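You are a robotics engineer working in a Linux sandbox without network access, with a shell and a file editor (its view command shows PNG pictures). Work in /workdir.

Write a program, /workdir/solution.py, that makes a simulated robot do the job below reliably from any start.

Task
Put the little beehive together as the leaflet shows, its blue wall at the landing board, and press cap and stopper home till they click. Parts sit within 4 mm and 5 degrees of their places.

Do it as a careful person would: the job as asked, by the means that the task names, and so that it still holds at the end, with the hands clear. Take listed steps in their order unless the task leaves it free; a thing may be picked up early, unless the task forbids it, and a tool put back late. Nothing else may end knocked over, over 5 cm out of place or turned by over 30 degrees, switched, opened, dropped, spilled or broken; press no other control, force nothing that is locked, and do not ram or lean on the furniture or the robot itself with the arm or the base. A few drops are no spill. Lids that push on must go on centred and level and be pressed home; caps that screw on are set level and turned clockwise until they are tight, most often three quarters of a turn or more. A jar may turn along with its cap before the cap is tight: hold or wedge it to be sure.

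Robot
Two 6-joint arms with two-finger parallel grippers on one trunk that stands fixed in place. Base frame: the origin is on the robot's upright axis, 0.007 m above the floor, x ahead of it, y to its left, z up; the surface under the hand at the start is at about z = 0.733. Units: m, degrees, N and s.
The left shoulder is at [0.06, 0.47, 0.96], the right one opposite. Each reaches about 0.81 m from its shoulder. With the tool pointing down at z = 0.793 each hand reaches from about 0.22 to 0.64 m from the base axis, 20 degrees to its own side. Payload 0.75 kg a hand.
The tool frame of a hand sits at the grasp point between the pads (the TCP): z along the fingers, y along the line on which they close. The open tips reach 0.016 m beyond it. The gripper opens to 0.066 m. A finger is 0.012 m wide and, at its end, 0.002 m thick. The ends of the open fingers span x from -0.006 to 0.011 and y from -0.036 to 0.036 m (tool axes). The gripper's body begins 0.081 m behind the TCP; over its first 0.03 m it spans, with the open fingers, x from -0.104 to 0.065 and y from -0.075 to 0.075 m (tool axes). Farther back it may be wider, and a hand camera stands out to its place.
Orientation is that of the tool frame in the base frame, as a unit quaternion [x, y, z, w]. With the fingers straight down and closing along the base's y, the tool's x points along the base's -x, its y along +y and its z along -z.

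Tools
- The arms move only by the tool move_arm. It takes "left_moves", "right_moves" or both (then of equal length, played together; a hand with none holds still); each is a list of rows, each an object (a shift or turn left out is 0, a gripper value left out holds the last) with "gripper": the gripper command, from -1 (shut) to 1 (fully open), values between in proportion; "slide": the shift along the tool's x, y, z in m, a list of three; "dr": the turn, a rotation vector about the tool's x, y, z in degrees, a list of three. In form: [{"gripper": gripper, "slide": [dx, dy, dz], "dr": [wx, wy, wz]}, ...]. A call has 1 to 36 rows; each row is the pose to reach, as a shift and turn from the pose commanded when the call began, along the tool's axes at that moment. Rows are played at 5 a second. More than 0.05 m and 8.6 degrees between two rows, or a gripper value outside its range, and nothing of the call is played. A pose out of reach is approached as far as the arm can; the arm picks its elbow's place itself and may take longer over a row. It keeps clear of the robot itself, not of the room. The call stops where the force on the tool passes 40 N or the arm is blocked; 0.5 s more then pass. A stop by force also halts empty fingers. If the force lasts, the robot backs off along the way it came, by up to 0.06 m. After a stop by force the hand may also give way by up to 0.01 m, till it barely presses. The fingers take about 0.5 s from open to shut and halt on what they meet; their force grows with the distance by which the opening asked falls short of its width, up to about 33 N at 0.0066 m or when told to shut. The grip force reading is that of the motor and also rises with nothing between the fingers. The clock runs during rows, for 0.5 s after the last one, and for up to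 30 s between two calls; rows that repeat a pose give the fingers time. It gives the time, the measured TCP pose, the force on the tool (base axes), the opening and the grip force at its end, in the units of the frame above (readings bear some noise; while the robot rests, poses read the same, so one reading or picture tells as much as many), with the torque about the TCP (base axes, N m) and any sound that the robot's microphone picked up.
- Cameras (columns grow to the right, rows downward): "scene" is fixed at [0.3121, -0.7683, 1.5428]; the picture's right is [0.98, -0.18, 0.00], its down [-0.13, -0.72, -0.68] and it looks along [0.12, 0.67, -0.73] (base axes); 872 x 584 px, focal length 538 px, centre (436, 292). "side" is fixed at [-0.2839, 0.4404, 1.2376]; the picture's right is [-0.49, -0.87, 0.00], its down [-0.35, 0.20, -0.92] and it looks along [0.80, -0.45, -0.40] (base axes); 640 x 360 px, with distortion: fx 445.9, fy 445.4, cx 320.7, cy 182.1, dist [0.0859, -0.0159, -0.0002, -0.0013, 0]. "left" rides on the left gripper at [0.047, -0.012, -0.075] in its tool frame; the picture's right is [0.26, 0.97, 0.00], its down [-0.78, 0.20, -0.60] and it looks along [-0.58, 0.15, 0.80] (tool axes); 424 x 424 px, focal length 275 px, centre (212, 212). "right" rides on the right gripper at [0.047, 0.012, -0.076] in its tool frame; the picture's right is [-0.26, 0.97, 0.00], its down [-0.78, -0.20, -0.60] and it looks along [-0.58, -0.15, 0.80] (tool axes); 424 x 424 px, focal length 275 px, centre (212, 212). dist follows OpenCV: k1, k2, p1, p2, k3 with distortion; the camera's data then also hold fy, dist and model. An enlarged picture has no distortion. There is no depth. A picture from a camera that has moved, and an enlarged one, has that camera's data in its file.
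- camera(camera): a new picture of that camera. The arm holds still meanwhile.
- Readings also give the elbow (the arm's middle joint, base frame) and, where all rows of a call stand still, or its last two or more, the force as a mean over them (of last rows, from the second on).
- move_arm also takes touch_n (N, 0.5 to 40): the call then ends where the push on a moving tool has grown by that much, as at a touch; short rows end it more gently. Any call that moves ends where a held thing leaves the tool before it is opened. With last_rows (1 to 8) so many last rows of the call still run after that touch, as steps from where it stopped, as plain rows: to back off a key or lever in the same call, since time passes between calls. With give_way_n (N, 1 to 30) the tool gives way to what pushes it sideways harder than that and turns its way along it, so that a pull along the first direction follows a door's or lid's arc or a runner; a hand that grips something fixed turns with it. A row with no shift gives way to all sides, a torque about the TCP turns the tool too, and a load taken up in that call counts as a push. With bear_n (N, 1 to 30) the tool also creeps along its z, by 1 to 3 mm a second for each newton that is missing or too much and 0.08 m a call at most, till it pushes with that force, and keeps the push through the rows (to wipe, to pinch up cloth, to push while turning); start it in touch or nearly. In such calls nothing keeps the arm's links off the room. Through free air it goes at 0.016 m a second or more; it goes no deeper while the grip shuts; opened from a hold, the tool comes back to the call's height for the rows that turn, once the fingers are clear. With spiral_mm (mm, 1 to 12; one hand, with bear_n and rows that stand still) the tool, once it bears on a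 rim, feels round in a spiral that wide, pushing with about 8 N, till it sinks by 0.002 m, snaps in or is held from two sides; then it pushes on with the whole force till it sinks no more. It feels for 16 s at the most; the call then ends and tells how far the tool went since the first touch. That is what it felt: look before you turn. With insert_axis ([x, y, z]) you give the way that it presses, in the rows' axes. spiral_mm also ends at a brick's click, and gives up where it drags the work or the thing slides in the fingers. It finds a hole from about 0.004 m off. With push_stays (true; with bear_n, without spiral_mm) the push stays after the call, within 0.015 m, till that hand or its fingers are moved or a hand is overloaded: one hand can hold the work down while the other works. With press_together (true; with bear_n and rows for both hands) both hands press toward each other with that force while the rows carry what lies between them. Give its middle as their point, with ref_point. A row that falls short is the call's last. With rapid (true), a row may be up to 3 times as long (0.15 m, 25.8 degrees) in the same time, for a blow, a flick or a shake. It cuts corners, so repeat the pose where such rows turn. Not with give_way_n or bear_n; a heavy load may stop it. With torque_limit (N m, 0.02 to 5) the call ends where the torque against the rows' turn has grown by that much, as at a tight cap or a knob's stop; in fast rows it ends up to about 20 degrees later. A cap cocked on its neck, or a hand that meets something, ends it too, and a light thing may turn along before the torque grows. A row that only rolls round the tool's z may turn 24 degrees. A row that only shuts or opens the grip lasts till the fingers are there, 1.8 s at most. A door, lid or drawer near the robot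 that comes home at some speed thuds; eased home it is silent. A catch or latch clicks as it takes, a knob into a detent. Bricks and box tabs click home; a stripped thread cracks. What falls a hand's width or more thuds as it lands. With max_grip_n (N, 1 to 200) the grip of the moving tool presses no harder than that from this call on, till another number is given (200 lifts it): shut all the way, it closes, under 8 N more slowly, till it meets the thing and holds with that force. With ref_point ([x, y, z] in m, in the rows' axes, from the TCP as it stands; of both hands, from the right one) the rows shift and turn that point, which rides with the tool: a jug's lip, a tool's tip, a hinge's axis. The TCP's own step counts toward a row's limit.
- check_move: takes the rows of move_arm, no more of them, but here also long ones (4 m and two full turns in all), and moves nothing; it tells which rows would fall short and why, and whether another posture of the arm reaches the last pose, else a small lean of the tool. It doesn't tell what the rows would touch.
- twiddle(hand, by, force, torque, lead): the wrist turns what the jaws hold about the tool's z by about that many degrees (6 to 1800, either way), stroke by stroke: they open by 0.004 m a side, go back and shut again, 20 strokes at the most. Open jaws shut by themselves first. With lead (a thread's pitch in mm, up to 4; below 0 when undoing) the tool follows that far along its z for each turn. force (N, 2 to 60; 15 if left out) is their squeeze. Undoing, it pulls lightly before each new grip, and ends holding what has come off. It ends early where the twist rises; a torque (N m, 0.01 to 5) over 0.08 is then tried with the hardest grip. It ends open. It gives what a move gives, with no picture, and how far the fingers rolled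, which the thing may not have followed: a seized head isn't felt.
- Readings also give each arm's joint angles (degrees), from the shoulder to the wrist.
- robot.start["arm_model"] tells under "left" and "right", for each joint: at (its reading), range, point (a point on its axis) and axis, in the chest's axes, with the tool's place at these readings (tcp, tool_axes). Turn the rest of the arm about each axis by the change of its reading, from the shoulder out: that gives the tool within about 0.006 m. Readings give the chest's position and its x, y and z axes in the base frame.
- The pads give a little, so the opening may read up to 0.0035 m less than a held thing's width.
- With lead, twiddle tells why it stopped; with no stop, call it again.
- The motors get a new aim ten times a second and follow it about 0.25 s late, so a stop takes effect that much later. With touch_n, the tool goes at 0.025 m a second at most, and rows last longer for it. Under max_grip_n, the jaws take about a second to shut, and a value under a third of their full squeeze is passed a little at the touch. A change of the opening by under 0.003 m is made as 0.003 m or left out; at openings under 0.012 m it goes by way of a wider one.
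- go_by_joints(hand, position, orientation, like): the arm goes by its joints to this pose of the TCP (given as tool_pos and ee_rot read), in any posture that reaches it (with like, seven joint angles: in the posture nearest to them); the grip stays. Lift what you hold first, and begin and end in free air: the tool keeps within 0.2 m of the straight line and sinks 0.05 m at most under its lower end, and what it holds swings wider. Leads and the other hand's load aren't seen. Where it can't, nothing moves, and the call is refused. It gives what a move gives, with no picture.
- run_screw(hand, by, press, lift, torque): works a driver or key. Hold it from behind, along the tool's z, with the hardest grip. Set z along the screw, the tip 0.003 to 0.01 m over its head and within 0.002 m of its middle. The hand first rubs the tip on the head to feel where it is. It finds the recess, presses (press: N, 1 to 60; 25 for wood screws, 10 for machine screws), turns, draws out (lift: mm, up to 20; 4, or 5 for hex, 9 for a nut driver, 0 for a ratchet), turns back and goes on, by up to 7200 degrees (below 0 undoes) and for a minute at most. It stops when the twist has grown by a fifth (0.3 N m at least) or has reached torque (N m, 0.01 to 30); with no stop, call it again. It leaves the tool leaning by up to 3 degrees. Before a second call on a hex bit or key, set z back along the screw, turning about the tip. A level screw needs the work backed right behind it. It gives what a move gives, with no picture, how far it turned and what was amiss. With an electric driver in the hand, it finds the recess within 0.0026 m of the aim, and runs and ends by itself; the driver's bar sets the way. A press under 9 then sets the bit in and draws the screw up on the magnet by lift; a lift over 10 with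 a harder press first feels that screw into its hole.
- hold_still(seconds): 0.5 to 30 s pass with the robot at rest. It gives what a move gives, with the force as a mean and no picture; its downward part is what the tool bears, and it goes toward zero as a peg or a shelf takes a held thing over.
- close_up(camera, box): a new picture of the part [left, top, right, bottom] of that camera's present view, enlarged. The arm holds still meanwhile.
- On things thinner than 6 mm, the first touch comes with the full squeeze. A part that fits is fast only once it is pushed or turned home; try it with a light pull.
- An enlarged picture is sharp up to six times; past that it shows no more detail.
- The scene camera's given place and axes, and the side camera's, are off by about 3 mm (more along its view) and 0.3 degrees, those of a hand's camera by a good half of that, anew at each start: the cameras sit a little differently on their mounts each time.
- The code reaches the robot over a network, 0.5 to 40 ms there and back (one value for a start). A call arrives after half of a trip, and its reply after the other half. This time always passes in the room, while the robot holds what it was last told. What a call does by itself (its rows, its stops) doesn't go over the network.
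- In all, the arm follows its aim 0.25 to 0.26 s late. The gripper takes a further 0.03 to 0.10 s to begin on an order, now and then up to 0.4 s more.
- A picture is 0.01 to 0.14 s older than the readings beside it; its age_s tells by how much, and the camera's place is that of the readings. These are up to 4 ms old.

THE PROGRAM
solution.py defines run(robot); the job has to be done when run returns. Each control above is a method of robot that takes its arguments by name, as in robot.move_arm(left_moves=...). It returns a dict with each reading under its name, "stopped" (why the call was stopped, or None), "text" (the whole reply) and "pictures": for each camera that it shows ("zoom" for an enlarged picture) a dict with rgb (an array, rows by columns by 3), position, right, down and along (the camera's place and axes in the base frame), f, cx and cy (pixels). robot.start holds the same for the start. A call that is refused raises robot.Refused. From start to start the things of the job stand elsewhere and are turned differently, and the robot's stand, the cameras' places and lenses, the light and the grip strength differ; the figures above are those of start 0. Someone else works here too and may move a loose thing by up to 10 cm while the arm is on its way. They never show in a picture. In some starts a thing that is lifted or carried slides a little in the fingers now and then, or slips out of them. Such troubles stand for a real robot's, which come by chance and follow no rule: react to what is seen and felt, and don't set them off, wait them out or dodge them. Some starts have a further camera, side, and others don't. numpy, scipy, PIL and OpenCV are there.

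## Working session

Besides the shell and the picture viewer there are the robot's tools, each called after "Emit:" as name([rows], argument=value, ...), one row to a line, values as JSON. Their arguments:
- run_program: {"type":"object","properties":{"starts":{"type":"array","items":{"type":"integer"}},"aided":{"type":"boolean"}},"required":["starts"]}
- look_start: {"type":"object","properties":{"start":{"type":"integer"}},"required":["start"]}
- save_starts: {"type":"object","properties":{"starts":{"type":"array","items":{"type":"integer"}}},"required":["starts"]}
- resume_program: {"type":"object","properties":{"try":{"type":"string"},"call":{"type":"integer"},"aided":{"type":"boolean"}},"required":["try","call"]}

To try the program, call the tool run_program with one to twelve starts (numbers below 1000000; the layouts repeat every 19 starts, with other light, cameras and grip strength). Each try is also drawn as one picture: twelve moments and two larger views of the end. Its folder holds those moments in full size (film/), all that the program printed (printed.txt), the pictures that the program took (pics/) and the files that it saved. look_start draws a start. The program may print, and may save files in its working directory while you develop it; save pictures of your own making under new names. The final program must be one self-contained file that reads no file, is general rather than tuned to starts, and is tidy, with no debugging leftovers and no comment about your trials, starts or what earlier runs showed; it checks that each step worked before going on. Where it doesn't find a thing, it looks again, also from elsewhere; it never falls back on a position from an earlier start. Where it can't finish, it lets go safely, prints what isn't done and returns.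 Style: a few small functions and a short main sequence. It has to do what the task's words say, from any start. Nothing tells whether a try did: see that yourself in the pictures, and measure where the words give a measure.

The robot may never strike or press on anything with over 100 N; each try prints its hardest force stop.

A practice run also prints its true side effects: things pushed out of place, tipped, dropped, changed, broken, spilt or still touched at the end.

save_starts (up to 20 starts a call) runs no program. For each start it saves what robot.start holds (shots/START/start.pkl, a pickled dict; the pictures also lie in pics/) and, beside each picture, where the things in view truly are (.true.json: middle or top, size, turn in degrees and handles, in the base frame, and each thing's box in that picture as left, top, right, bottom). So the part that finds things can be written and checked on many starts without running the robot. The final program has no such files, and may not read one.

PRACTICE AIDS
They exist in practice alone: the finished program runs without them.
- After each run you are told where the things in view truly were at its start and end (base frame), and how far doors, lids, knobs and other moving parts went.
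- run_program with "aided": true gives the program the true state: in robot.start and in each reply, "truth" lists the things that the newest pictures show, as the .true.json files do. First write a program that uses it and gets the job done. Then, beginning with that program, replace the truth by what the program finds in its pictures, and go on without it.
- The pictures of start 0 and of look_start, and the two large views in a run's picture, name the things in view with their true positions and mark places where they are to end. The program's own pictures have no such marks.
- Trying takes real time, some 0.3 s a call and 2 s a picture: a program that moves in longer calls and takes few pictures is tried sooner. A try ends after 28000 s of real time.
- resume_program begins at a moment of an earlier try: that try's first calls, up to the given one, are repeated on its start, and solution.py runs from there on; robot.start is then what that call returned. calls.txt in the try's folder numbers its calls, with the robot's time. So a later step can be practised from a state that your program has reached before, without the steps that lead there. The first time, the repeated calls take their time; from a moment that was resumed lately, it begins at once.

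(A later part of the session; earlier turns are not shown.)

```bash
cd /workdir && cat src/f_*.py src/g_*.py src/h_*.py
```

```text
# ---------------------------------------------------------------- what stands where

TRUNK = Body("trunk", Shape([box((-220, 185), 625, (700, 835), "robot")]), np.eye(4))
TABLE = Shape([box((0, 1200), 1200, (-150, 0), "mat")])

CELL = 4 * MM
GROUND = np.moveaxis(np.mgrid[0:300, -250:250, 0:1][..., 0], 0, -1) * CELL


def cells(points):
    """The rows and columns of points on the map of the table."""
    index = np.rint((points[..., :2] - GROUND[0, 0, :2]) / CELL).astype(np.int32)
    return tuple(np.moveaxis(np.clip(index, 0, np.array(GROUND.shape[:2], np.int32) - 1), -1, 0))


def footprint(shape, poses):
    """A map of what the shape covers at any of these poses."""
    covered = np.zeros(GROUND.shape[:2], np.uint8)
    for T in poses:
        cv2.fillConvexPoly(covered, cv2.convexHull(np.column_stack(cells(apply(T, shape.corners))[::-1])), 1)
    return covered > 0


def distances(covered):
    """A map of the distance to the covered cells in millimetres, negative within them."""
    away = lambda area: cv2.distanceTransform(np.uint8(~area), cv2.DIST_L2, 5).clip(0, 999) * CELL / MM
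    return away(covered) - away(~covered)


def outline(shape, T):
    """Points of a shape's frame, as balls of no size, round what it covers of the table in this attitude."""
    points = apply(T, shape.corners)
    corners = points[cv2.convexHull(np.float32(points[:, :2]), returnPoints=False)[:, 0]]
    sides = [np.linspace(a, b, int(np.linalg.norm(b - a) / (15 * MM)) + 2)[1:] for a, b in zip(corners, np.roll(corners, 1, 0))]
    return np.float32(np.pad(apply(inv(T), np.vstack(sides)), ((0, 0), (0, 1))))


def astray(support):
    """Whether pictures that should show a body fail to."""
    share, count = support
    return count > 30 and share < 0.09


def racked(body):
    """Whether this is a wall in its rack, where it may lean either way."""
    return isinstance(body.base, Body) and body.base.name == "wall rack"


def leaning(wall, degrees):
    """The pose of a wall that leans so far in its pocket of the rack."""
    seat = min((wall.base.T @ T for _, T in STOCK["wall rack"]), key=lambda T: apart(T, wall.T)[0])
    return seat @ shift(z=7) @ turn("x", degrees) @ shift(z=-7)


def lean_of(wall):
    return rotvec((inv(leaning(wall, 0)) @ wall.T)[:3, :3])[0] / DEG


class Bench:
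    """The robot, its cameras and all that is known of the things on the table."""

    def __init__(self, robot):
        self.robot, self.side = robot, "scene"
        self.arms = [Arm(robot, "left"), Arm(robot, "right")]
        self.lens = View(robot.start["pictures"]["scene"])
        self.table = Body("table", TABLE, shift(z=742))
        self.bodies, self.lost, self.random = [], [], np.random.default_rng(0)
        self.mat, self.rim = np.zeros(GROUND.shape[:2], bool), np.zeros((1, 2), np.int32)

    def named(self, name):
        return [body for body in self.bodies if body.name == name]

    @property
    def floor(self):
        if not self.named("floor"):
            raise Trouble("the hive's floor is not to be seen")
        return self.named("floor")[0]

    def other(self, arm):
        return self.arms[arm is self.arms[0]]

    def resting(self, *left_out):
        return [body for body in self.bodies if body.base not in self.arms and body not in left_out]

    def loose(self):
        """The parts that lie by themselves on the table."""
        return [body for body in self.bodies if not body.base and body.name not in STANDS]

    def obstacles(self, *left_out):
        return [TRUNK, self.table, *self.resting(*left_out)]

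    def group(self, base):
        return [base, *(body for body in self.bodies if body.base is base)]

    def lose(self, body):
        """Forgets where a body is, with all that it bears."""
        body.base = None
        self.lost.append(self.group(body))
        self.bodies = [other for other in self.bodies if other not in self.lost[-1]]

    def shoot(self, owner, points=None):
        """A new picture by an arm's camera or by the fixed one, enlarged to the points if any are given."""
        lens = owner.lens
        if points is None:
            return View(self.robot.camera(camera=owner.side)["pictures"][owner.side], lens.T, self.limbs())
        pixels = np.clip(lens.project(points)[0], 0, lens.size)
        half = lens.size / 2 * np.clip(((np.ptp(pixels, axis=0) + 30) / lens.size).max(), 0.17, 0.95)
        middle = np.clip((pixels.min(0) + pixels.max(0)) / 2, half, lens.size - half)
        frame = [int(round(v)) for v in (*(middle - half), *(middle + half))]
        return View(self.robot.close_up(camera=owner.side, box=frame)["pictures"]["zoom"], lens.T, self.limbs())

    def leeway(self, body, scale=1.0):
        """The play of a body on what bears it."""
        if body.base in self.arms:
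            hand = body.base.T
            return Play([body], spread((2, 0.7, 2), (3, 3, 1), hand) * scale, apply(hand, PINCH * MM))
        if body.base:
            lean = 0.7 if body.base.name == "floor" else 2
            return Play([body], spread(0.7, (lean, lean, 0.7)) * scale, body.T[:3, 3])
        if body.T[2, 2] < 0.99:
            return Play([body], spread((2, 2, 1), 2) * scale, body.middle)
        return Play(self.group(body), spread((1.2, 1.2, 0.4 / np.sqrt(scale)), (0, 0, 0.06 / body.shape.radius)) * scale)

    def limbs(self):
        return [limb for arm in self.arms for limb in arm.bodies()]

    def glance(self, owner):
        """A wide view, its camera set right by the known things in it."""
        view = self.shoot(owner)
        if owner is not self:
            play = owner.play([view, *self.group(owner)[1:]])
            fit([view], self.resting(), [play], self.group(owner)[1:], (70, 36, 14, 6))
            owner.learn(play)
        return view

    def chart(self, view):
        """Notes where a view shows the bare mat."""
        pixels, depth = view.project(GROUND + self.table.T[:3, 3])
        bare = (view.paints(pixels)[..., 0] > 0.3) & view.shows(pixels) & (depth > 0.1)
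        self.mat |= cv2.medianBlur(np.uint8(bare), 7) > 0
        patches = cv2.findContours(np.uint8(self.mat), cv2.RETR_EXTERNAL, cv2.CHAIN_APPROX_SIMPLE)[0]
        self.rim = cv2.convexHull(max(patches, key=cv2.contourArea, default=self.rim))

    def mat_room(self):
        """A map of the distance to where the table ends, or to where something stands that is no part of the job."""
        reach = cv2.getStructuringElement(cv2.MORPH_ELLIPSE, (35, 35))
        return distances(cv2.morphologyEx(np.uint8(self.mat), cv2.MORPH_CLOSE, reach) == 0)

    def on_table(self, point):
        return cv2.pointPolygonTest(self.rim, np.float32(cells(point)[::-1]), True) * CELL > -35 * MM

    def cameras_on(self, points):
        """The cameras that have a free sight of some of these points."""
        points = np.vstack([points, (points + points.mean(0)) / 2, points.mean(0)])
        for owner in (*self.arms, self):
            pixels, depth = owner.lens.project(points)
            if (owner.lens.shows(pixels) & (depth < trace(owner.lens, pixels, self.limbs())[0])).mean() > 0.15:
                yield owner

    def refit(self, views, part, guesses, scale):
        """Fits a body from each of several guessed poses; keeps the best fit and gives its play."""
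        shown = [part, *(body for body in self.group(part)[1:] if not racked(body))]
        hidden, found = [body for body in self.bodies if body not in shown], []
        for T in guesses:
            move(self.group(part), T)
            play = self.leeway(part, scale)
            share, count = fit(views, shown, [play], hidden, (int(40 * scale), 30, 12))[part]
            found.append((share * count / (count + 20), part.T, play))
        _, T, play = max(found, key=first)
        move(self.group(part), T)
        return play

    def look(self, part, points=None, scale=1.0, guesses=()):
        """Sets hands and bodies right by new pictures, enlarged on the part or the points; gives their support."""
        points = part.corners if points is None else points
        hidden = lambda shown: [body for body in self.bodies if body not in shown]
        views, plays, still = [], {}, self.resting()
        for owner in self.cameras_on(points):
            new = [self.shoot(owner, points)]
            if owner is self:
                plays[owner] = Play(new, spread(2, 0.15), points.mean(0))
            else:
                new = [self.shoot(owner)] + new if owner.moved else new
                plays[owner] = owner.play(new + self.group(owner)[1:])
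            fit(new[:1], still, [plays[owner]], hidden(still), (16, 6))
            views += new
        if not views:
            return {body: (0.0, 0) for body in self.bodies}
        grounds = [self.leeway(body) for body in still if not body.base and body is not part]
        firm = [body for body in still if not racked(body)]
        fit(views, firm, grounds, hidden(firm), (8,), 9)
        own = self.refit(views, part, guesses or [part.T], scale)
        support = fit(views, self.bodies, [own, *plays.values(), *grounds], limits=(8,))
        for wall in filter(racked, still):
            if support[wall][0] < 0.28 and support[wall][1] > 60:
                self.refit(views, wall, [wall.T, *(leaning(wall, degrees) for degrees in (-8, 0, 8))], 1)
        support = fit(views, self.bodies, [own, *plays.values(), *grounds], limits=(5,))
        for arm in self.arms:
            if arm in plays:
                arm.learn(plays[arm])
            if arm.held:
                arm.hold = inv(arm.held.T) @ arm.T
        return support
# ---------------------------------------------------------------- ways through free air

def joint_way(arm, start, end):
    """Postures from one to another, a row apart, easing in and out."""
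    T = forward(arm.shoulder, np.linspace(start, end, 7))[0]
    rows = int(6 * max(max(mm / 28, degrees / 5.5) for mm, degrees in map(apart, T, T[1:]))) + 2
    share = np.cumsum(np.minimum(np.minimum(np.arange(rows), np.arange(rows)[::-1]) + 1, 3))
    return start + np.outer(share / share[-1], end - start)


def clearance(bench, arm, postures, gap=None, left_out=()):
    """The room that an arm and its load have at each posture."""
    balls = arm.balls(postures, gap)
    return np.minimum(room(balls, bench.obstacles(*left_out)), room_between(balls, bench.other(arm).balls()))


def detours(random):
    """Ways to leave a tool pose: up or back at first, then at random."""
    for up, back in ((0, 0), (50, 0), (0, 60), (120, 0), (80, 80), (-60, 0)):
        yield 0, lambda T: shift(z=up) @ T @ shift(z=-back)
    for _ in range(250):
        twist = spread(45, 14) @ random.normal(size=6) * random.uniform(0.2, 1.5)
        yield random.random(), lambda T: shift(z=25) @ nudged(T, twist) @ shift(z=-15)


def free_way(arm, start, end, clear, random):
    """Postures that link two others by clear stretches, grown from both ends."""
    outs, ins = [[start]], [[end]]
    for share, leave in detours(random):
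        for ways, opposite in ((outs, ins), (ins, outs)):
            way = ways[int(share * len(ways))]
            q = backward(arm.shoulder, leave(forward(arm.shoulder, way[-1])[0]))
            if not np.allclose(q, way[-1]):
                if not (np.isfinite(strain(q)) and clear(way[-1], q)):
                    continue
                ways.append(way := [*way, q])
            for rest in sorted(opposite, key=lambda other: np.abs(other[-1] - q).sum())[:4]:
                if clear(q, rest[-1]):
                    whole = way + rest[::-1] if ways is outs else rest + way[::-1]
                    for k in range(len(whole) - 2, 0, -1):
                        if clear(whole[k - 1], whole[k + 1]):
                            del whole[k]
                    return whole[1:]
    raise Trouble(f"the {arm.side} arm has no free way")


def travel(bench, arm, T, gap=None):
    """Takes a hand to a pose by a way that keeps clear of everything."""
    start, end = backward(arm.shoulder, np.array([arm.T, T]))
    at_ends = np.r_[clearance(bench, arm, start[None]), clearance(bench, arm, end[None])]

    def clear(a, b):
        postures = np.linspace(a, b, 2 * len(joint_way(arm, a, b)))
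        gone = np.linalg.norm(forward(arm.shoulder, postures)[0][:, None, :3, 3] - [arm.T[:3, 3], T[:3, 3]], axis=2)
        return (clearance(bench, arm, postures) > np.minimum((at_ends - 3 * MM + 0.06 * gone).min(1), 22 * MM)).all()

    stations = [arm.q, *(arm.joints_for(forward(arm.shoulder, q)[0]) for q in free_way(arm, start, end, clear, bench.random))]
    arm.follow(np.vstack([joint_way(arm, a, b) for a, b in zip(stations, stations[1:])]), gap)


def park(bench, arm):
    """Folds an arm out of the way, its camera facing the middle of the table; a load stays over the table."""
    posture = np.array([-22, 12, 72, 0, 85, 0] if arm.held else [-66 * np.sign(arm.shoulder[1]), -25, 115, 0, 72, 0]) * DEG
    if np.abs(arm.q - posture).max() > 10 * DEG:
        travel(bench, arm, forward(arm.shoulder, posture)[0])
# ---------------------------------------------------------------- finding things

LIKELY, CERTAIN = 0.13, 0.24  # how well edges and colours must agree with a thing


def lying(shape):
    """The attitudes in which a shape can rest on a table, each with its middle over the origin."""
    hull, found = Solid(shape.corners / MM, "mat"), []
    for *normal, distance in hull.planes:
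        T = pose((0, 0, -distance), Rotation.align_vectors([-UP], [normal])[0].as_matrix())
        T = pose(-apply(T, shape.middle) * [1, 1, 0]) @ T
        corners = apply(T, hull.corners)
        foot = cv2.convexHull(np.float32(corners[corners[:, 2] < 0.05 * MM, :2] / MM))
        steadiness = cv2.pointPolygonTest(foot, (0, 0), True) * MM / apply(T, shape.middle)[2]
        found.append((steadiness, T))
    kept = []
    for steadiness, T in sorted(found, key=lambda item: -item[0]):
        if steadiness > 0.03 and all(T[2, :3] @ other[2, :3] < 0.6 for other in kept):
            kept.append(T)
    return kept


def merged(bodies):
    """One shape for a group of bodies, in the frame of the first."""
    return Shape([Solid(apply(inv(bodies[0].T) @ body.T, solid.corners) / MM, solid.paint)
                  for body in bodies for solid in body.shape.solids])


def unexplained(view, pixels, known):
    """The paints at a grid of pixels, and which of them show a known body or lie beyond the picture."""
    paints = view.paints(pixels)
    _, owner, paint, _ = trace(view, pixels.reshape(-1, 2), known)
    fits = paints.reshape(len(paint), -1)[np.arange(len(paint)), paint] > 0.2
    return paints, (fits & (owner >= 0)).reshape(pixels.shape[:2]) | ~view.shows(pixels)


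def guesses(view, shape, attitudes, level, known, count=5):
    """Poses on the table at which the colours in a view suit the shape, with their scores."""
    height = level + np.mean([apply(T, shape.middle)[2] for T in attitudes])
    pitch = min(shape.radius / 4, 12 * MM)
    ground = np.moveaxis(np.mgrid[0.15:1.0:pitch, -0.95:0.95:pitch, height:height + 1:2][..., 0], 0, -1)
    pixels, depth = view.project(ground)
    paints, taken = unexplained(view, pixels, known)
    paints[taken] = 0
    sizes = np.zeros(len(PAINTS))
    for solid, (_, half) in zip(shape.solids, shape.blocks):
        sizes[PAINTS.index(solid.paint)] += np.sort(half)[1:].prod()
    blur = lambda image, k: cv2.GaussianBlur(image, (0, 0), k * shape.radius / pitch)
    presence = np.exp(np.log(blur(paints, 0.4) + 0.01) @ sizes / sizes.sum()) * np.minimum(blur(paints[..., 0], 1), 0.25)
    found = []
    for _ in range(count):
        cell = np.unravel_index(presence.argmax(), presence.shape)
        if presence[cell] < 0.005:
            break
        presence[np.linalg.norm(ground - ground[cell], axis=2) < shape.radius * 0.9] = 0
        lattice = pixels[cell] + np.mgrid[-24:25, -24:25].T * view.f * shape.radius / depth[cell] / 13
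        patch, taken = unexplained(view, lattice, known)
        patch[..., 0] = 0.6 * patch[..., 0] + 0.4 * (1 - patch[..., sizes.argmax()])
        patch[taken] = [0.7] + [0.25] * (len(PAINTS) - 1)
        for attitude, yaw in itertools.product(attitudes, range(0, 360, 15 if shape.radius > 0.03 else 90)):
            T = pose((*ground[cell][:2], level)) @ turn("z", yaw) @ attitude
            _, owner, paint, _ = trace(view, lattice[9:-9, 9:-9].reshape(-1, 2), [Body("guess", shape, T)])
            inside, paint = np.float32(owner == 0).reshape(31, 31), paint.reshape(31, 31)
            ring = cv2.dilate(inside, np.ones((5, 5))) - inside
            weight = inside / (inside.sum() + 1) * 0.6 + ring / (ring.sum() + 1) * 0.4
            scores = sum(cv2.matchTemplate(patch[..., k], weight * (paint == k), cv2.TM_CCORR) for k in np.unique(paint))
            ray = view.rays(lattice[15:, 15:][np.unravel_index(scores.argmax(), scores.shape)])
            spot = view.T[:3, 3] + ray * (height - view.T[2, 3]) / ray[2]
            found.append((scores.max(), pose(spot - ground[cell]) @ T))
    return found


def agreement(view, bodies, others):
    """How well the colours agree where the bodies should show, and the share of them that shows."""
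    corners = view.project(np.vstack([body.corners for body in bodies]))[0]
    lattice = corners.min(0) + np.mgrid[0:1:32j, 0:1:32j].T * np.ptp(corners, axis=0)
    pixels = lattice.reshape(-1, 2)
    depth, owner, paint, _ = trace(view, pixels, bodies)
    shown = (owner >= 0) & (owner < len(bodies)) & view.shows(pixels) & (depth < trace(view, pixels, others)[0] + 2 * MM)
    fits = view.paints(lattice).reshape(len(pixels), -1)[shown, paint[shown]]
    return np.minimum(fits * 3, 1).sum() / (shown.sum() + 3), min(shown.mean() / 0.55, 1)


def attitudes_of(name, fallen):
    """How a thing may stand, lie or lean when it is laid out, or when it may have fallen."""
    shape = SHAPES[name]
    if "slide" in name:
        return [*lying(shape)[:4 if fallen else 2], shift(z=19) @ turn("x", 53) @ pose(-shape.middle)]
    return lying(shape) if fallen and name not in STANDS else [pose(-shape.middle * [1, 1, 0])]


def free_slots(bench, name):
    """The empty seats in racks, holder and hive that a part of this kind may be in, each with what it belongs to."""
    slots = [(rack, seat) for rack, stock in (*STOCK.items(), *SLOTS.items()) for kind, seat in stock if kind == name]
    slots += [("floor", seat) for place in LEAFLET if place.name == name and place.base for seat in place.seats[:1]]
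    return [(base, seat) for rack, seat in slots for base in bench.named(rack)
            if all(apart(other.T, base.T @ seat)[0] > 15 for other in bench.named(name))]


class Search:
    """The search for a group of bodies, with the wide and the enlarged pictures that it has used so far."""

    def __init__(self, bench, group, fallen):
        self.bench, self.group, self.body, self.shape = bench, group, group[0], merged(group)
        self.attitudes, self.last = attitudes_of(self.body.name, fallen), [self.body.T] * fallen
        self.merit, self.views, self.zooms = 0.0, [], []

    def pictures_of(self, trial, owner):
        """The enlarged pictures, from different outlooks, that show the bodies best."""
        middle, view = apply(trial[0].T, self.shape.middle), self.views[-1]
        near = {wide: zoom for spot, wide, zoom in self.zooms if np.linalg.norm(spot - middle) < 0.5 * self.shape.radius}
        worth = lambda picture: np.prod(agreement(picture, trial, self.bench.bodies))
        if view not in near and worth(view) > 0.08:
            near[view] = self.bench.shoot(owner, around(middle, 0.85 * self.shape.radius / MM))
            self.zooms.append((middle, view, near[view]))
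        return sorted(near.values(), key=worth)[-3:]

    def trial(self, T, owner):
        """Fits the bodies from a guessed pose; gives how well they then agree, their pose and how much of them was seen."""
        trial, known = [Body(body.name, body.shape, T @ inv(self.body.T) @ body.T) for body in self.group], self.bench.bodies
        tilt = 0 if T[2, 2] > 0.999 and "slide" not in self.body.name else 4
        play = Play(trial, spread((7, 7, 3 if tilt or len(self.views) == 1 else 1), (tilt, tilt, 6)), apply(T, self.shape.middle))
        if T is not self.body.T:
            fit(self.views[-1:], trial, [play], known, (12, 9), 3)
        zooms = self.pictures_of(trial, owner)
        if not zooms:
            return 0.0, T, 0.0
        lenses = [Play([zoom], spread(1.5, 0)) for zoom in zooms]
        support = fit(zooms, trial, [play, *lenses], known, (24, 10, 5)).values()
        (colour, shown), overall = [np.transpose([agreement(view, trial, known) for view in views]) + 1e-6
                                    for views in (zooms, self.views)]
        for lens in lenses:
            lens.set(np.zeros(3))
        merit = sum(share * n for share, n in support) / (sum(n for _, n in support) + 5) * np.tanh(2 * shown.sum())
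        merit *= np.average(colour, weights=shown) ** 2 * min(np.average(overall[0], weights=overall[1]) / 0.6, 1) ** 2
        sunk = trial[0].corners[:, 2].min() - apply(T, self.body.shape.corners)[:, 2].min()
        return merit * np.exp(-(sunk / (10 * MM)) ** 4), trial[0].T, shown.sum()

    def go_on(self, owner, view):
        """Puts the bodies where they agree best with this view and the earlier ones; tells whether that is certain."""
        bench, body = self.bench, self.body
        self.views.append(view)
        ranked = guesses(view, self.shape, self.attitudes, bench.table.T[2, 3], bench.bodies)
        ranked = sorted((guess for guess in ranked if bench.on_table(apply(guess[1], self.shape.middle))), key=first)[::-1]
        starts = [body.T] * int(self.merit > 0) + self.last
        for score, T in ranked:
            new = not any(np.less(apart(T, other), (25, 20)).all() for other in starts)
            if new and len(starts) < 8 and score > max(0.42, ranked[0][0] - 0.15):
                starts.append(T)
        found = [(0.0, body.T, 0.0, None), *((*self.trial(T, owner), None) for T in starts)]
        if starts and body.name == "floor":
            found.append((*self.trial(max(found, key=first)[1] @ turn("z", 180), owner), None))
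        for base, seat in free_slots(bench, body.name):
            merit, T, seen = self.trial(base.T @ seat, owner)
            found.append((1.6 * merit * (apart(T, base.T @ seat)[0] < 8), T, seen, base))
        self.merit, T, seen, body.base = max(found, key=first)
        move(self.group, T)
        return self.merit > CERTAIN and seen > 1.1


def level_table(bench):
    """Puts all that is known on one level table, and sets the fixed camera's lean by it."""
    grounds = [body for body in bench.bodies if not body.base]
    level = np.median([body.corners[:, 2].min() for body in grounds])
    for ground in grounds:
        ray = ground.middle - bench.lens.T[:3, 3]
        move(bench.group(ground), pose(ray * (level - ground.corners[:, 2].min()) / ray[2]) @ ground.T)
    views = [bench.shoot(bench, apply(ground.T, merged(bench.group(ground)).corners)) for ground in grounds]
    plays = [Play(bench.group(ground), spread((3, 3, 0), (0, 0, 0.5))) for ground in grounds]
    plays += [Play(bench.bodies, spread((0, 0, 3), 0)), Play([bench.lens, *views], spread(0, (0.25, 0.25, 0)))]
    fit(views, bench.bodies, plays, limits=(8, 8, 5))
    bench.table.T = pose(grounds[0].corners.min(0) * UP)


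def outlooks(bench):
    """The hands' cameras in turn, from several places high over the table."""
    for arm in [arm for arm in bench.arms[::-1] if not arm.held]:
        inward = -np.sign(arm.shoulder[1])
        for waist, pitch, elbow, bend, roll in ((30, -5, 90, 95, 0), (50, 15, 65, 115, 35), (10, 22, 55, 105, -80)):
            travel(bench, arm, forward(arm.shoulder, np.array([inward * waist, pitch, elbow, 0, bend, inward * roll]) * DEG)[0])
            yield arm
        park(bench, arm)


def look_for(bench, owner, searches):
    """Looks with one camera for the things that are lost or in doubt."""
    view = bench.glance(owner)
    bench.chart(view)
    for search in list(searches):
        bench.bodies = [body for body in bench.bodies if body not in search.group]
        if search.go_on(owner, view):
            searches.remove(search)
        if search.merit > LIKELY:
            bench.bodies += search.group


def outlooks_on(bench, points):
    """The hands' cameras in turn, each time from a place where it looks down on the next of these points."""
    for point in points:
        choices = []
        for arm in [arm for arm in bench.arms if not arm.held]:
            q = bench.random.uniform((-90, -30, 35, -60, 20, -150), (90, 65, 140, 60, 120, 150), (20000, 6)) * DEG
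            lenses = forward(arm.shoulder, q)[0] @ arm.mount
            ray, seen = point - lenses[:, :3, 3], unit((inv(lenses) @ np.r_[point, 1])[:, :3])
            cost = 2 * np.linalg.norm(seen - unit(np.array([0, -0.35, 1])), axis=1) + 3 * np.linalg.norm(ray + 0.28 * UP, axis=1)
            few = np.argsort(cost)[:40]
            choices += [(cost[k], arm, q[k]) for k in few[clearance(bench, arm, q[few]) > 45 * MM][:1]]
        for _, arm, q in sorted(choices, key=first)[:1]:
            travel(bench, arm, forward(arm.shoulder, q)[0])
            yield arm
            park(bench, arm)


def find_lost(bench):
    """Searches for the things that are lost, first about where they were last, from as many places as it takes."""
    searches = [Search(bench, group, fallen=True) for group in bench.lost]
    spots = [group[0].middle * [1, 1, 0] + bench.table.T[:3, 3] + bench.random.normal(size=3) * [stray, stray, 0]
             for stray in (0, 0.1, 0.15) for group in bench.lost]
    owners = itertools.chain([bench], outlooks_on(bench, spots), outlooks(bench))
    while searches and (owner := next(owners, None)):
        look_for(bench, owner, searches)
    bench.lost = [group for group in bench.lost if group[0] not in bench.bodies]


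def take_stock(bench):
    """Checks that things are where they are thought to be, large ones first, and searches for those that are not."""
    for arm in bench.arms:
        park(bench, arm)
    things = sorted(bench.resting(*(place.part for place in LEAFLET)), key=lambda body: -body.shape.radius)
    support = bench.look(things[0], around([body.middle for body in things], 50)) if things else {}
    for body in things:
        if body in bench.bodies and support[body][0] < 0.2 and astray(bench.look(body, scale=4)[body]):
            bench.lose(body)
            if body.shape.radius > 0.1:
                look_for(bench, bench, [Search(bench, bench.lost[-1], fallen=True)])
    find_lost(bench)


def survey(bench):
    """Finds everything on the table."""
    bench.bodies, bench.lost = [], []
    for name in ("floor", "roof", "crown board", "wall rack", "frame rack", "holder", "feeder",
                 "yellow slide", "green slide", "cage", "stopper", "cap"):
        ground = Body(name, SHAPES[name], shift(x=450))
        bench.lost.append([ground, *(Body(kind, SHAPES[kind], ground.T @ seat, ground) for kind, seat in STOCK.get(name, ()))])
    searches = [Search(bench, group, fallen=False) for group in bench.lost]
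    for arm in bench.arms:
        park(bench, arm)
    look_for(bench, bench, searches)
    if bench.bodies:
        level_table(bench)
    for arm in outlooks(bench):
        look_for(bench, arm, searches)
    bench.lost = [group for group in bench.lost if group[0] not in bench.bodies]
    for body in bench.bodies:
        bench.mat |= footprint(body.shape, [body.T])
```

```bash
cd /workdir && cat src/i_*.py src/j_*.py src/l_*.py
```

```text
# ---------------------------------------------------------------- choosing grasps

LIFT, HOVER = 24, 12
HAND_OVER_COST = 3.0
CLOSING = {"x": [turn("z", 90)], "y": [np.eye(4)], "z": [turn("x", 90)], "round": [turn("z", a) for a in range(0, 180, 30)]}


class Grasps:
    """All the ways to pinch a shape: tool poses in its frame, with the widths between the fingers."""

    def __init__(self, shape, pinches):
        options = [(shift(*point) @ axes, turn("y", tilt) @ turn("z", flip) @ shift(*-PINCH), width)
                   for axis, width, points in pinches for point in points for axes in CLOSING[axis]
                   for tilt in range(0, 360, 15) for flip in (0, 180) if axis != "round" or 90 <= tilt <= 270]
        at, tool, width = map(np.array, zip(*options))
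        self.model = Body("model", shape, np.eye(4))
        free = self.fits(at @ tool, width)
        self.at, self.tool, self.width = at[free], tool[free], width[free]
        self.T = self.at @ self.tool

    def fits(self, tools, widths):
        return room(placed(tools, hand_balls(widths + 4)), [self.model]) > 0.4 * MM

    def askew(self, degrees):
        """The same grasps with the fingers leaning against the faces that they pinch."""
        tools = self.tool.copy()
        tools[:, 1, 3] -= 6 * MM * tools[:, 2, 2] * np.sin(degrees * DEG)
        return self.at @ turn("x", degrees) @ tools

    @functools.cache
    def spans(self, degrees):
        """The widths that leaning fingers have to get round; infinite where they would reach too deep."""
        spans = np.full(len(self.T), np.inf)
        for extra in range(15, -1, -3):
            spans = np.where(self.fits(self.askew(degrees), self.width + extra), self.width + extra, spans)
        return spans

    def beside(self, hold, width):
        """The cost of each grasp as a second one, while another hand has this hold."""
        coarse = np.r_[0, 1, 5, 8, 11, 13:22, 22, 23, 27, 30, 33, 35:len(hand_balls(0))]
        if not hasattr(self, "balls"):
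            self.balls = placed(self.T, hand_balls(self.width + 12)[:, coarse]).astype(np.float32)
        gap = room_between(placed(hold, hand_balls(width + 12)[coarse]).astype(np.float32), self.balls) / MM
        facing = np.maximum(-self.T[:, :3, 2] @ hold[:3, 2], 0)
        return np.where(gap > 6, (np.maximum(18 - gap, 0) / 9) ** 2 + 2 * facing ** 2, np.inf)

    def pairs(self):
        return np.array([self.beside(T, width) for T, width in zip(self.T, self.width)])


@functools.cache
def grasps_of(name):
    return Grasps(SHAPES[name], PINCHES[name])


def twist_cost(part, holds, tools):
    """How hard its weight twists a part between the fingers."""
    lever = (inv(holds) @ np.r_[part.shape.middle, 1])[..., :3] - PINCH * MM
    torque = np.cross(lever, tools[..., 2, :3]) * HEFT.get(part.name, 0.15)
    return ((torque / [0.12, 0.05, 0.12]) ** 2).sum(-1)


def miss_cost(part):
    """The cost of each grasp for being like one that has failed on this part."""
    holds = grasps_of(part.name).T
    return sum(5 * np.exp(-(((holds - miss) * [1.5, 1.5, 1.5, 40]) ** 2).sum((1, 2))) for miss in part.misses)


def nearness_cost(balls, bodies):
    """The cost of each set of balls for coming near the bodies."""
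    spare = room(balls * [1, 1, 1, 1.1], bodies, 8 * MM) / MM
    return np.where(spare > -1.5, ((8 - spare) / 4.5) ** 2, np.inf)


def tightness(bench, arm, part, tools, gaps):
    """The cost of stacks of tool poses (way point, grasp): for strain, and for coming near other things."""
    q = backward(arm.shoulder, tools)
    cost = strain(q).max(0) + np.where(np.ptp(q, axis=0).max(1) < 80 * DEG, 0, np.inf)
    k = np.nonzero(np.isfinite(cost))[0]
    if len(k):
        hands = hand_balls(gaps[k])
        balls = np.array([arm_balls(arm.shoulder, postures[k], hands) for postures in q])
        cost[k] += nearness_cost(balls, bench.obstacles(part)).max(0)
    return cost


def leans(part):
    """By how much the fingers may lean against the faces that they pinch, each with its cost."""
    if racked(part):  # a wall that is cocked in its pocket would lift the rack along
        return [(degrees, (degrees / 10) ** 2) for degrees in sorted(range(-21, 22, 3), key=abs) if abs(lean_of(part) + degrees) < 10.5]
    most = 35 if part.name in ("wall rack", "roof") else 10
    return [(degrees, (degrees / 8) ** 2) for degrees in sorted(range(-most, most + 1, 5), key=abs)]


def pick_costs(bench, arm, part, lift=LIFT, options=None):
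    """For each grasp the cost of taking the part with it, and by how much the fingers have to lean."""
    grasps = grasps_of(part.name)
    cost, lean = np.full(len(grasps.T), np.inf), np.zeros(len(grasps.T))
    for degrees, price in options or leans(part):
        k = np.nonzero((cost > price + 2) & (grasps.spans(degrees) < 60))[0]
        tools = part.T @ grasps.askew(degrees)[k]
        way = np.array([tools, tools @ shift(z=-20), tools @ shift(z=-50), shift(z=lift) @ tools])
        new = tightness(bench, arm, part, way, grasps.spans(degrees)[k] + 8) + price
        new += twist_cost(part, grasps.T[k], tools) * (lift > 0) + 0.5 * (1 + tools[:, 2, 2])
        lean[k], cost[k] = np.where(new < cost[k], degrees, lean[k]), np.minimum(new, cost[k])
    return cost + miss_cost(part), lean


def least_pick_cost(bench, part):
    return min(pick_costs(bench, arm, part)[0].min() for arm in bench.arms)


def slant_cost(part, holds, seat):
    """How ill these holds suit pushing the part straight down into its seat."""
    tools = seat @ holds
    aside = (tools @ np.r_[PINCH * MM, 1])[:, :2] - apply(seat, part.shape.middle)[:2]
    return 6 * (1 + tools[:, 2, 2]) + (aside ** 2).sum(1) / (25 * MM) ** 2 + twist_cost(part, holds, tools)


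def place_costs(bench, arm, part, place, holds, widths):
    """For each hold the cost of setting the part in its place, and the best of the place's equal seats."""
    costs = []
    for seat in place.poses():
        tools = shift(z=place.drop) @ seat @ holds
        cost = slant_cost(part, holds, seat) * (1 if place.base else 0.2)
        k = np.nonzero(cost < 12)[0]
        rise = place.entry - place.drop
        way = np.array([tools, tools @ shift(z=-30), shift(z=rise / 2) @ tools, shift(z=rise + HOVER) @ tools,
                        shift(z=place.entry + HOVER) @ seat @ place.stand_off @ holds])
        cost[cost >= 12] = np.inf
        cost[k] += tightness(bench, arm, part, way[:, k], widths[k] + 5)
        costs.append(cost)
    return np.min(costs, 0), np.argmin(costs, 0)


def onward_costs(bench, part, place, hand_overs):
    """For each arm and grasp the cost of getting the part to its place with at most so many hand-overs."""
    grasps = grasps_of(part.name)
    direct = {arm: place_costs(bench, arm, part, place, grasps.T, grasps.width)[0] for arm in bench.arms}
    costs = direct
    for _ in range(hand_overs):
        costs = {arm: np.minimum(direct[arm], HAND_OVER_COST + (grasps.pairs + costs[bench.other(arm)]).min(1))
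                 for arm in bench.arms}
    return costs


@functools.cache
def meeting_poses():
    """Poses of a tool between the shoulders, high over the table."""
    return np.array([pose(position) @ turn("z", yaw) @ turn("y", 180 - tilt) @ turn("z", roll - yaw)
                     for position in grid((0.33, 0.42, 0.5), (-0.1, 0, 0.1), (0.98, 1.08)) for tilt in (0, 22, 45, 68, 90)
                     for yaw in range(0, 360, 30 if tilt else 360) for roll in range(0, 360, 30)])


def plan_meeting(bench, giver, onward):
    """The taker's best grasp for a hand-over, with the pose at which the giver holds the part out."""
    part, taker = giver.held, bench.other(giver)
    grasps, best = grasps_of(part.name), (np.inf, None, None)
    giving = strain(backward(giver.shoulder, meeting_poses())) + twist_cost(part, giver.hold, meeting_poses())
    middles = meeting_poses() @ inv(giver.hold) @ np.r_[part.shape.middle, 1]
    giving += np.interp(bench.mat_room()[cells(middles)], (0, 80), (2.5, 0)) + 3 * np.maximum(middles[:, 2] - 0.9, 0)
    tools, giving = meeting_poses()[giving < 6], giving[giving < 6]
    costs = grasps.beside(giver.hold, giver.gap) + onward + miss_cost(part)
    for k in np.argsort(costs)[:40]:
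        if costs[k] + 0.5 >= best[0]:
            break
        takes = tools @ inv(giver.hold) @ grasps.T[k]
        q = backward(taker.shoulder, np.array([takes, takes @ shift(z=-55)]))
        total = costs[k] + giving + strain(q).max(0) + twist_cost(part, grasps.T[k], takes)
        total += 0.3 * strain(backward(giver.shoulder, tools @ shift(z=-45))) + 99 * (np.ptp(q, axis=0).max(1) > 1)
        few = np.argsort(total)[:12]
        a = giver.balls(backward(giver.shoulder, tools[few]))
        b = taker.balls(q[0, few], grasps.width[k])
        free = (room(np.hstack([a, b]), bench.obstacles()) > 0.03) & (room_between(a[:, -12:], b[:, -12:]) > 0.03)
        for j in few[free][:1]:
            best = min(best, (total[j], k, tools[j]), key=first)
    if best[0] > 90:
        raise Trouble(f"the {part.name} cannot be passed to the other hand")
    return best[1:]


class Place:
    """Where a part goes: one of several equal seats, on the hive's floor or on the table.

    Heights over the seat (mm): at entry the part reaches the hive, at mouth the fit gets close, at drop it is let go.
    """

    def __init__(self, name, seats, entry, mouth=0, drop=0, clicks=False):
        self.name, self.seats, self.entry, self.mouth, self.drop, self.clicks = name, seats, entry, mouth, drop, clicks
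        self.stand_off = shift(y=-14 * ("slide" in name))  # a slide comes down well clear of its wall
        self.base, self.part = None, None  # the floor that it is on, and the part that has been set in it
        corners = SHAPES[name].corners
        self.feet = corners[np.abs(corners[:, 2] / MM - (76.4 if name in ("feeder", "frame") else 0)) < 1]

    def poses(self):
        return [seat if self.base is None else self.base.T @ seat for seat in self.seats]

    def holds(self, part):
        """Whether the part sits in one of the seats; a round one may be turned any way."""
        axes = slice(2 if len(self.seats) > 2 else 0, 3)
        return any(np.linalg.norm(apply(seat, part.shape.middle) - part.middle) < 3.6 * MM
                   and np.linalg.norm((seat - part.T)[:3, axes], axis=0).max() < 4.5 * DEG for seat in self.poses())


def ways(count, seat):
    return [seat @ turn("z", 360 * k / count) for k in range(count)]


FRONT, BACK = shift(0, -63, 30), shift(0, 63, 30) @ turn("z", 180)
LEAFLET = [
    Place("white wall", [BACK], 105, 105), Place("blue wall", [FRONT], 105, 105),
    *(Place("end wall", ways(2, shift(x, 0, 30) @ turn("z", 90)), 105, 105) for x in (-101, 101)),
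    Place("yellow slide", [FRONT @ shift(y=-5.5)], 48, 48, drop=28),
    Place("green slide", [BACK @ shift(y=-5.5)], 55, 55, drop=35),
    Place("feeder", ways(2, shift(70, 0, 40.4)), 95, 18.6),
    Place("slab", ways(2, shift(70, 0, 43.4)), 82, 82, drop=18),
    *(Place("frame", ways(2, shift(x, 0, 40.4)), 95, 18.6) for x in (-70, 35, -35, 0)),
    Place("crown board", [shift(0, 0, 125.4)], 10, 10),
    Place("cage", ways(12, shift(-17.5, 0, 78.6)), 52, 52),
    Place("stopper", ways(12, shift(70, 0, 125.4)), 4.7, 4.7, clicks=True),
    Place("cap", ways(12, shift(-17.5, 0, 141)), 8, 8, clicks=True),
    Place("roof", ways(2, shift(0, 0, 121)), 34, 14),
]
# ---------------------------------------------------------------- taking and passing on

def opening(bench, part, tool, width):
    """The finger gap that leaves the most room both inside and outside the fingers."""
    gaps = np.minimum(width + np.arange(5, 28, 2), 66)
    balls = placed(tool, hand_balls(gaps))
    outside, own = room(balls, bench.obstacles(part)) / MM, room(balls, [part] if part else []) / MM
    inside = (gaps - width) / 2 - 2 * (np.maximum.accumulate(own) - own)
    return gaps[np.argmax(np.minimum(outside + 1, inside) + gaps / 50)]


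def confirm(bench, part, points=None, scale=1.0):
    """Looks at a part, and complains if it or a thing near it does not show where it should be."""
    support = bench.look(part, points, scale)
    near = [body for body in bench.resting(part)
            if not body.base and np.linalg.norm(body.middle - part.middle) < body.shape.radius + 0.15]
    for body in (part, *near):
        if astray(support[body]) and astray(bench.look(body, scale=4)[body]):
            raise Trouble(f"the {body.name} is not where it was")


def locate(bench, part, guesses):
    """Finds out which of several guessed poses a part has."""
    bench.look(part, around(np.vstack([apply(T, part.shape.corners) for T in guesses]), 0), 3, guesses)
    confirm(bench, part, scale=2)


def pinch(bench, arm, part, k, lean=0):
    """Brings the open fingers round a part by one of its grasps, looking on the way, and shuts them."""
    grasps = grasps_of(part.name)
    grasp, width = grasps.askew(lean)[k], grasps.spans(lean)[k]
    gap = opening(bench, part, part.T @ grasp, width)
    part.misses.append(grasp)
    travel(bench, arm, part.T @ grasp @ shift(z=-50), gap)
    confirm(bench, part, scale=3)
    arm.glide(part.T @ grasp @ shift(z=-22))
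    confirm(bench, part, around(apply(part.T @ grasp, PINCH * MM), 30))
    arm.settle(part.T @ grasp @ shift(z=-20), [PINCH * MM], (gap - width) / 4 + 0.5, 3)
    arm.glide(part.T @ grasp, 8, free=False)
    if arm.settle(part.T @ grasp, [PINCH * MM], 1.5, 2, free=False) > 4:
        raise Trouble(f"the fingers do not get round the {part.name}")
    arm.grip(0)
    if not max(grasps.width[k] - 4, 0.8) < arm.gap < width + 3:
        arm.grip(gap)
        raise Trouble(f"the fingers missed the {part.name}")
    part.misses.pop()
    if racked(part) and lean:
        slant = lean_of(part) + lean
        part.T = leaning(part, np.clip(slant, -8, 8))
        arm.glide(part.T @ grasps.askew(slant - lean_of(part))[k], 4, free=False)


def seize(arm, part, k):
    """Notes that the part is now in the hand, with the pinched place squarely between the fingers."""
    at = grasps_of(part.name).at[k]
    A = inv(arm.T) @ part.T @ at
    swing = Rotation.align_vectors([(0, np.sign(A[1, 1]), 0)], [A[:3, 1]])[0].as_rotvec()
    arm.held, arm.hold, part.base = part, at @ inv(nudged(A, np.r_[0, -A[1, 3], 0, swing])), arm


def let_go(bench, arm, part):
    """Opens the fingers as far as there is room, and draws them back."""
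    arm.held = None
    arm.grip(opening(bench, part, arm.T, arm.gap + 1))
    arm.glide(arm.T @ shift(z=-32), 10)


def lift_clear(bench, arm, least=LIFT):
    """Raises the hand by at least so much if it can, and on till its load is free of the things about it."""
    tools = np.array([shift(z=height) for height in range(0, 140, 12)]) @ arm.T
    tools = tools[:max(np.isfinite(np.cumsum(strain(backward(arm.shoulder, tools)))).sum(), 3)]
    tools = tools[min(least // 12, len(tools) - 1):]
    spare = room(placed(tools @ inv(arm.hold), arm.held.shape.balls), bench.obstacles(), 20 * MM) if arm.held else 0
    if least or np.argmax(spare):
        arm.glide(tools[np.argmax(spare)], 6, free=False)


def take(bench, arm, part, k, lean):
    """Picks a part up with one of its grasps; if what it stood in comes along, it is put back."""
    pinch(bench, arm, part, k, lean)
    base, rest, low = part.base, part.T, arm.T
    seize(arm, part, k)
    lift_clear(bench, arm)
    if base and astray(bench.look(base)[base]):
        arm.glide(low, 4, free=False)
        part.base, part.T, part.misses = base, rest, [*part.misses, arm.hold]
        let_go(bench, arm, part)
        raise Trouble(f"the {part.name} sticks in the {base.name}")
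    confirm(bench, part, scale=2)
    lift_clear(bench, arm, 0)


def hand_over(bench, giver, onward):
    """Passes a part to the other hand, which takes it by the grasp that is best for what follows."""
    part, taker = giver.held, bench.other(giver)
    k, meeting = plan_meeting(bench, giver, onward)
    park(bench, taker)
    travel(bench, giver, meeting)
    pinch(bench, taker, part, k)
    seize(taker, part, k)
    let_go(bench, giver, part)
    park(bench, giver)
    return taker


def fetch(bench, part, place):
    """Gets a part into a hand that can set it in its place."""
    if part.base not in bench.arms:
        confirm(bench, part, scale=3)
        onward = onward_costs(bench, part, place, 2)
        picks = {arm: pick_costs(bench, arm, part) for arm in bench.arms}
        arm = min(bench.arms, key=lambda arm: (picks[arm][0] + onward[arm]).min())
        costs = picks[arm][0] + onward[arm]
        if not np.isfinite(costs.min()):
            raise Trouble(f"the {part.name} is out of reach")
        park(bench, bench.other(arm))
        take(bench, arm, part, costs.argmin(), picks[arm][1][costs.argmin()])
    for later in (1, 0, 0):
        arm = part.base
        onward = onward_costs(bench, part, place, later)[bench.other(arm)]
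        direct = place_costs(bench, arm, part, place, arm.hold[None], np.array([arm.gap]))[0][0]
        if direct <= HAND_OVER_COST + 1 + (grasps_of(part.name).beside(arm.hold, arm.gap) + onward).min():
            break
        hand_over(bench, arm, onward)
    return part.base


# ---------------------------------------------------------------- setting parts in

def put_down(bench, arm, place):
    """Sets the held part on the table."""
    part = arm.held
    seat = place.poses()[place_costs(bench, arm, part, place, arm.hold[None], np.array([arm.gap]))[1][0]]
    travel(bench, arm, shift(z=place.entry + HOVER) @ seat @ arm.hold)
    confirm(bench, part, scale=3)
    arm.glide(shift(z=-2) @ seat @ arm.hold, 5, free=False)
    part.base, part.T = None, seat
    let_go(bench, arm, part)
    confirm(bench, part, scale=3)


def bear_down(arm, limit):
    """Pushes straight down, ever harder, till there is a click or the force reaches the limit, and eases off again."""
    rest, ordered, J = arm.aim, backward(arm.origin, arm.aim), jacobian(arm.shoulder, arm.q)
    torque = -(J[:3] + np.cross(J[3:].T, arm.T[:3, :3] @ PINCH * MM).T)[2]
    for newtons in range(3, 48, 3):
        if arm.clicked or np.linalg.norm(arm.force) > limit:
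            break
        arm.send(line(arm.aim, forward(arm.origin, ordered + newtons * torque / STIFFNESS)[0], 4, 2))
        log('press', newtons, arm.force, arm.T[:3, 3] * 1e3)
    arm.send(line(arm.aim, rest, 10, 4))


def top_of(part):
    """The point of a part's surface straight over its middle."""
    column = np.r_[part.middle, 0] + np.outer(np.arange(60, -60, -0.25) * MM, (0, 0, 1, 0))
    return column[np.argmax(room(column[:, None], [part]) <= 0), :3]


def touch_top(bench, arm, part, attitude):
    """Sets the tips of the shut fingers on top of a part."""
    above = lambda height: shift(z=height) @ pose(top_of(part), attitude) @ shift(*-PINCH)
    travel(bench, arm, above(25))
    arm.grip(0)
    confirm(bench, part, scale=2)
    arm.settle(above(8), [PINCH * MM], 1.5, 4)
    arm.glide(above(0), 3, free=False)


class Insertion:
    """The way of a held part into the seat that suits the hand best."""

    def __init__(self, bench, arm, place):
        self.bench, self.arm, self.place, self.part = bench, arm, place, arm.held
        self.choice = place_costs(bench, arm, arm.held, place, arm.hold[None], np.array([arm.gap]))[1][0]

    @property
    def seat(self):
        return self.place.poses()[self.choice]

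    def tool(self, height):
        return shift(z=height) @ self.seat @ self.arm.hold

    def feet(self):
        """How far the part's feet are from where they belong (mm)."""
        return (apply(self.part.T, self.place.feet) - apply(self.seat, self.place.feet)) / MM

    def approach(self):
        travel(self.bench, self.arm, shift(z=self.place.entry + HOVER) @ self.seat @ self.place.stand_off @ self.arm.hold)
        confirm(self.bench, self.part, scale=3)
        if self.place.entry > self.place.mouth:
            self.arm.settle(self.tool(self.place.entry + 6), apply(inv(self.arm.hold), [(0, 0, 0)]), (1.5, 1.5, 5), 3)

    def enter(self):
        """Tries the mouth, aiming against each miss, till the part's feet are in."""
        arm, mouth, aim = self.arm, self.place.mouth, np.zeros(2)
        look = lambda: confirm(self.bench, self.part, around(apply(shift(z=mouth) @ self.seat, self.place.feet), 22))
        for attempt in range(8):
            aside = shift(*aim + self.bench.random.normal(size=2) * 0.2 * max(attempt - 2, 0))
            arm.glide(aside @ self.tool(mouth + 5), 10)
            look()
            arm.settle(aside @ self.tool(mouth + 3), apply(inv(arm.hold), self.place.feet), (0.7, 0.7, 2))
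            arm.glide(aside @ self.tool(mouth - 8), 3, free=False)
            look()
            log('   mouth', offset(self.seat, self.part.T) * SC, self.feet()[:, 2].max() - mouth, aside[:2, 3] * 1e3)
            if arm.clicked or self.feet()[:, 2].max() < mouth - 3.2:
                return
            aim = np.clip(0.6 * (aim - self.feet()[:, :2].mean(0)), -1.5, 1.5)
        raise Trouble(f"the {self.part.name} does not go in")

    def sink(self):
        """Lowers the part to its seat, or to where it may drop the rest of the way."""
        for beyond in (2, 6, 12):
            self.arm.glide(self.tool(self.place.drop - beyond), 8, free=False)
            confirm(self.bench, self.part)
            log('   down', offset(self.seat, self.part.T) * SC, self.arm.force)
            if self.arm.clicked or self.feet()[:, 2].mean() < 1.2 * self.place.drop + 3:
                break


def set_in(bench, arm, place):
    """Lowers the held part into its place, presses it home if it is one that clicks, and lets it go."""
    part, way = arm.held, Insertion(bench, arm, place)
    way.approach()
    way.enter()
    way.sink()
    if place.clicks:
        bear_down(arm, 27)
    part.base = place.base
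    let_go(bench, arm, part)
    locate(bench, part, [way.seat, *line(way.seat, part.T, 12, 90)])
    if place.clicks and not arm.clicked:
        touch_top(bench, arm, part, arm.T[:3, :3])
        bear_down(arm, 36)
        arm.glide(shift(z=30) @ arm.T)
    log('   SEATED', part.name, (inv(way.seat) @ part.T)[:3, 3] * 1e3, offset(way.seat, part.T)[3:] / DEG, arm.clicked)
    if not place.holds(part) or place.clicks and not arm.clicked:
        raise Trouble(f"the {part.name} does not sit right")
# ---------------------------------------------------------------- the job

def free_hand(bench, arm):
    """After a mishap: finds out whether a hand still has its part, and gets it clear of things."""
    part = arm.held
    if part:
        arm.grip(0)
        if arm.clicked:
            part.base = bench.floor
        if arm.gap > 0.8 and part.base is arm:
            lift_clear(bench, arm, 96)
            pivot = arm.T @ shift(*PINCH)
            return locate(bench, part, [pivot @ turn("y", swing) @ inv(pivot) @ part.T for swing in (0, -20, 20, -45, 45, -70, 70)])
        arm.held = None
        if part.base is arm:
            bench.lose(part)
    if clearance(bench, arm, backward(arm.shoulder, arm.T[None]))[0] < 15 * MM:
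        let_go(bench, arm, part)
    if arm.T[2, 3] < bench.table.T[2, 3] + 0.18:
        lift_clear(bench, arm, 96)


def recover(bench):
    for arm in sorted(bench.arms, key=lambda arm: arm.held is not None):
        free_hand(bench, arm)
    take_stock(bench)


def persist(bench, step, *arguments):
    """Does a step, and after each mishap sorts things out and tries it again; tells whether it got done."""
    for attempt in range(7):
        try:
            if attempt:
                recover(bench)
            step(bench, *arguments)
            return True
        except (Trouble, bench.robot.Refused) as trouble:
            print(trouble)
    return False


def empty_hands(bench, wanted=None):
    """Puts down what the hands hold, but for the wanted part."""
    for arm in bench.arms:
        if arm.held not in (None, wanted) and not set_aside(bench, arm.held, footprint(HIVE, [bench.floor.T]), bench.floor.T):
            raise Trouble(f"there is no room for the {arm.held.name}")


def fill(bench, place):
    """Gets a part of the right kind into a place of the hive."""
    spare = [part for part in bench.named(place.name) if all(part is not other.part for other in LEAFLET)]
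    if not spare:
        raise Trouble(f"the {place.name} is not to be seen")
    place.base = bench.floor
    part = max(spare, key=lambda part: (part.base is place.base, part.base in bench.arms, not part.base, part.middle[0]))
    if not place.holds(part) or place.clicks and not any(arm.clicked for arm in bench.arms):
        empty_hands(bench, part)
        bring_hive(bench, part, place)
        bring_part(bench, part)
        set_in(bench, fetch(bench, part, place), place)
    place.part, part.base = part, place.base
    for arm in bench.arms:
        arm.clicked = False


def stand_back(bench):
    for arm in bench.arms:
        park(bench, arm)


def run(robot):
    bench = Bench(robot)
    if persist(bench, survey):
        for place in LEAFLET:
            if not persist(bench, fill, place):
                break
    for step in (empty_hands, put_rack_back, stand_back):
        persist(bench, step)
    missing = [place.name for place in LEAFLET if not place.part]
    print("Not fitted: " + ", ".join(missing) if missing else "The hive is put together.")
```

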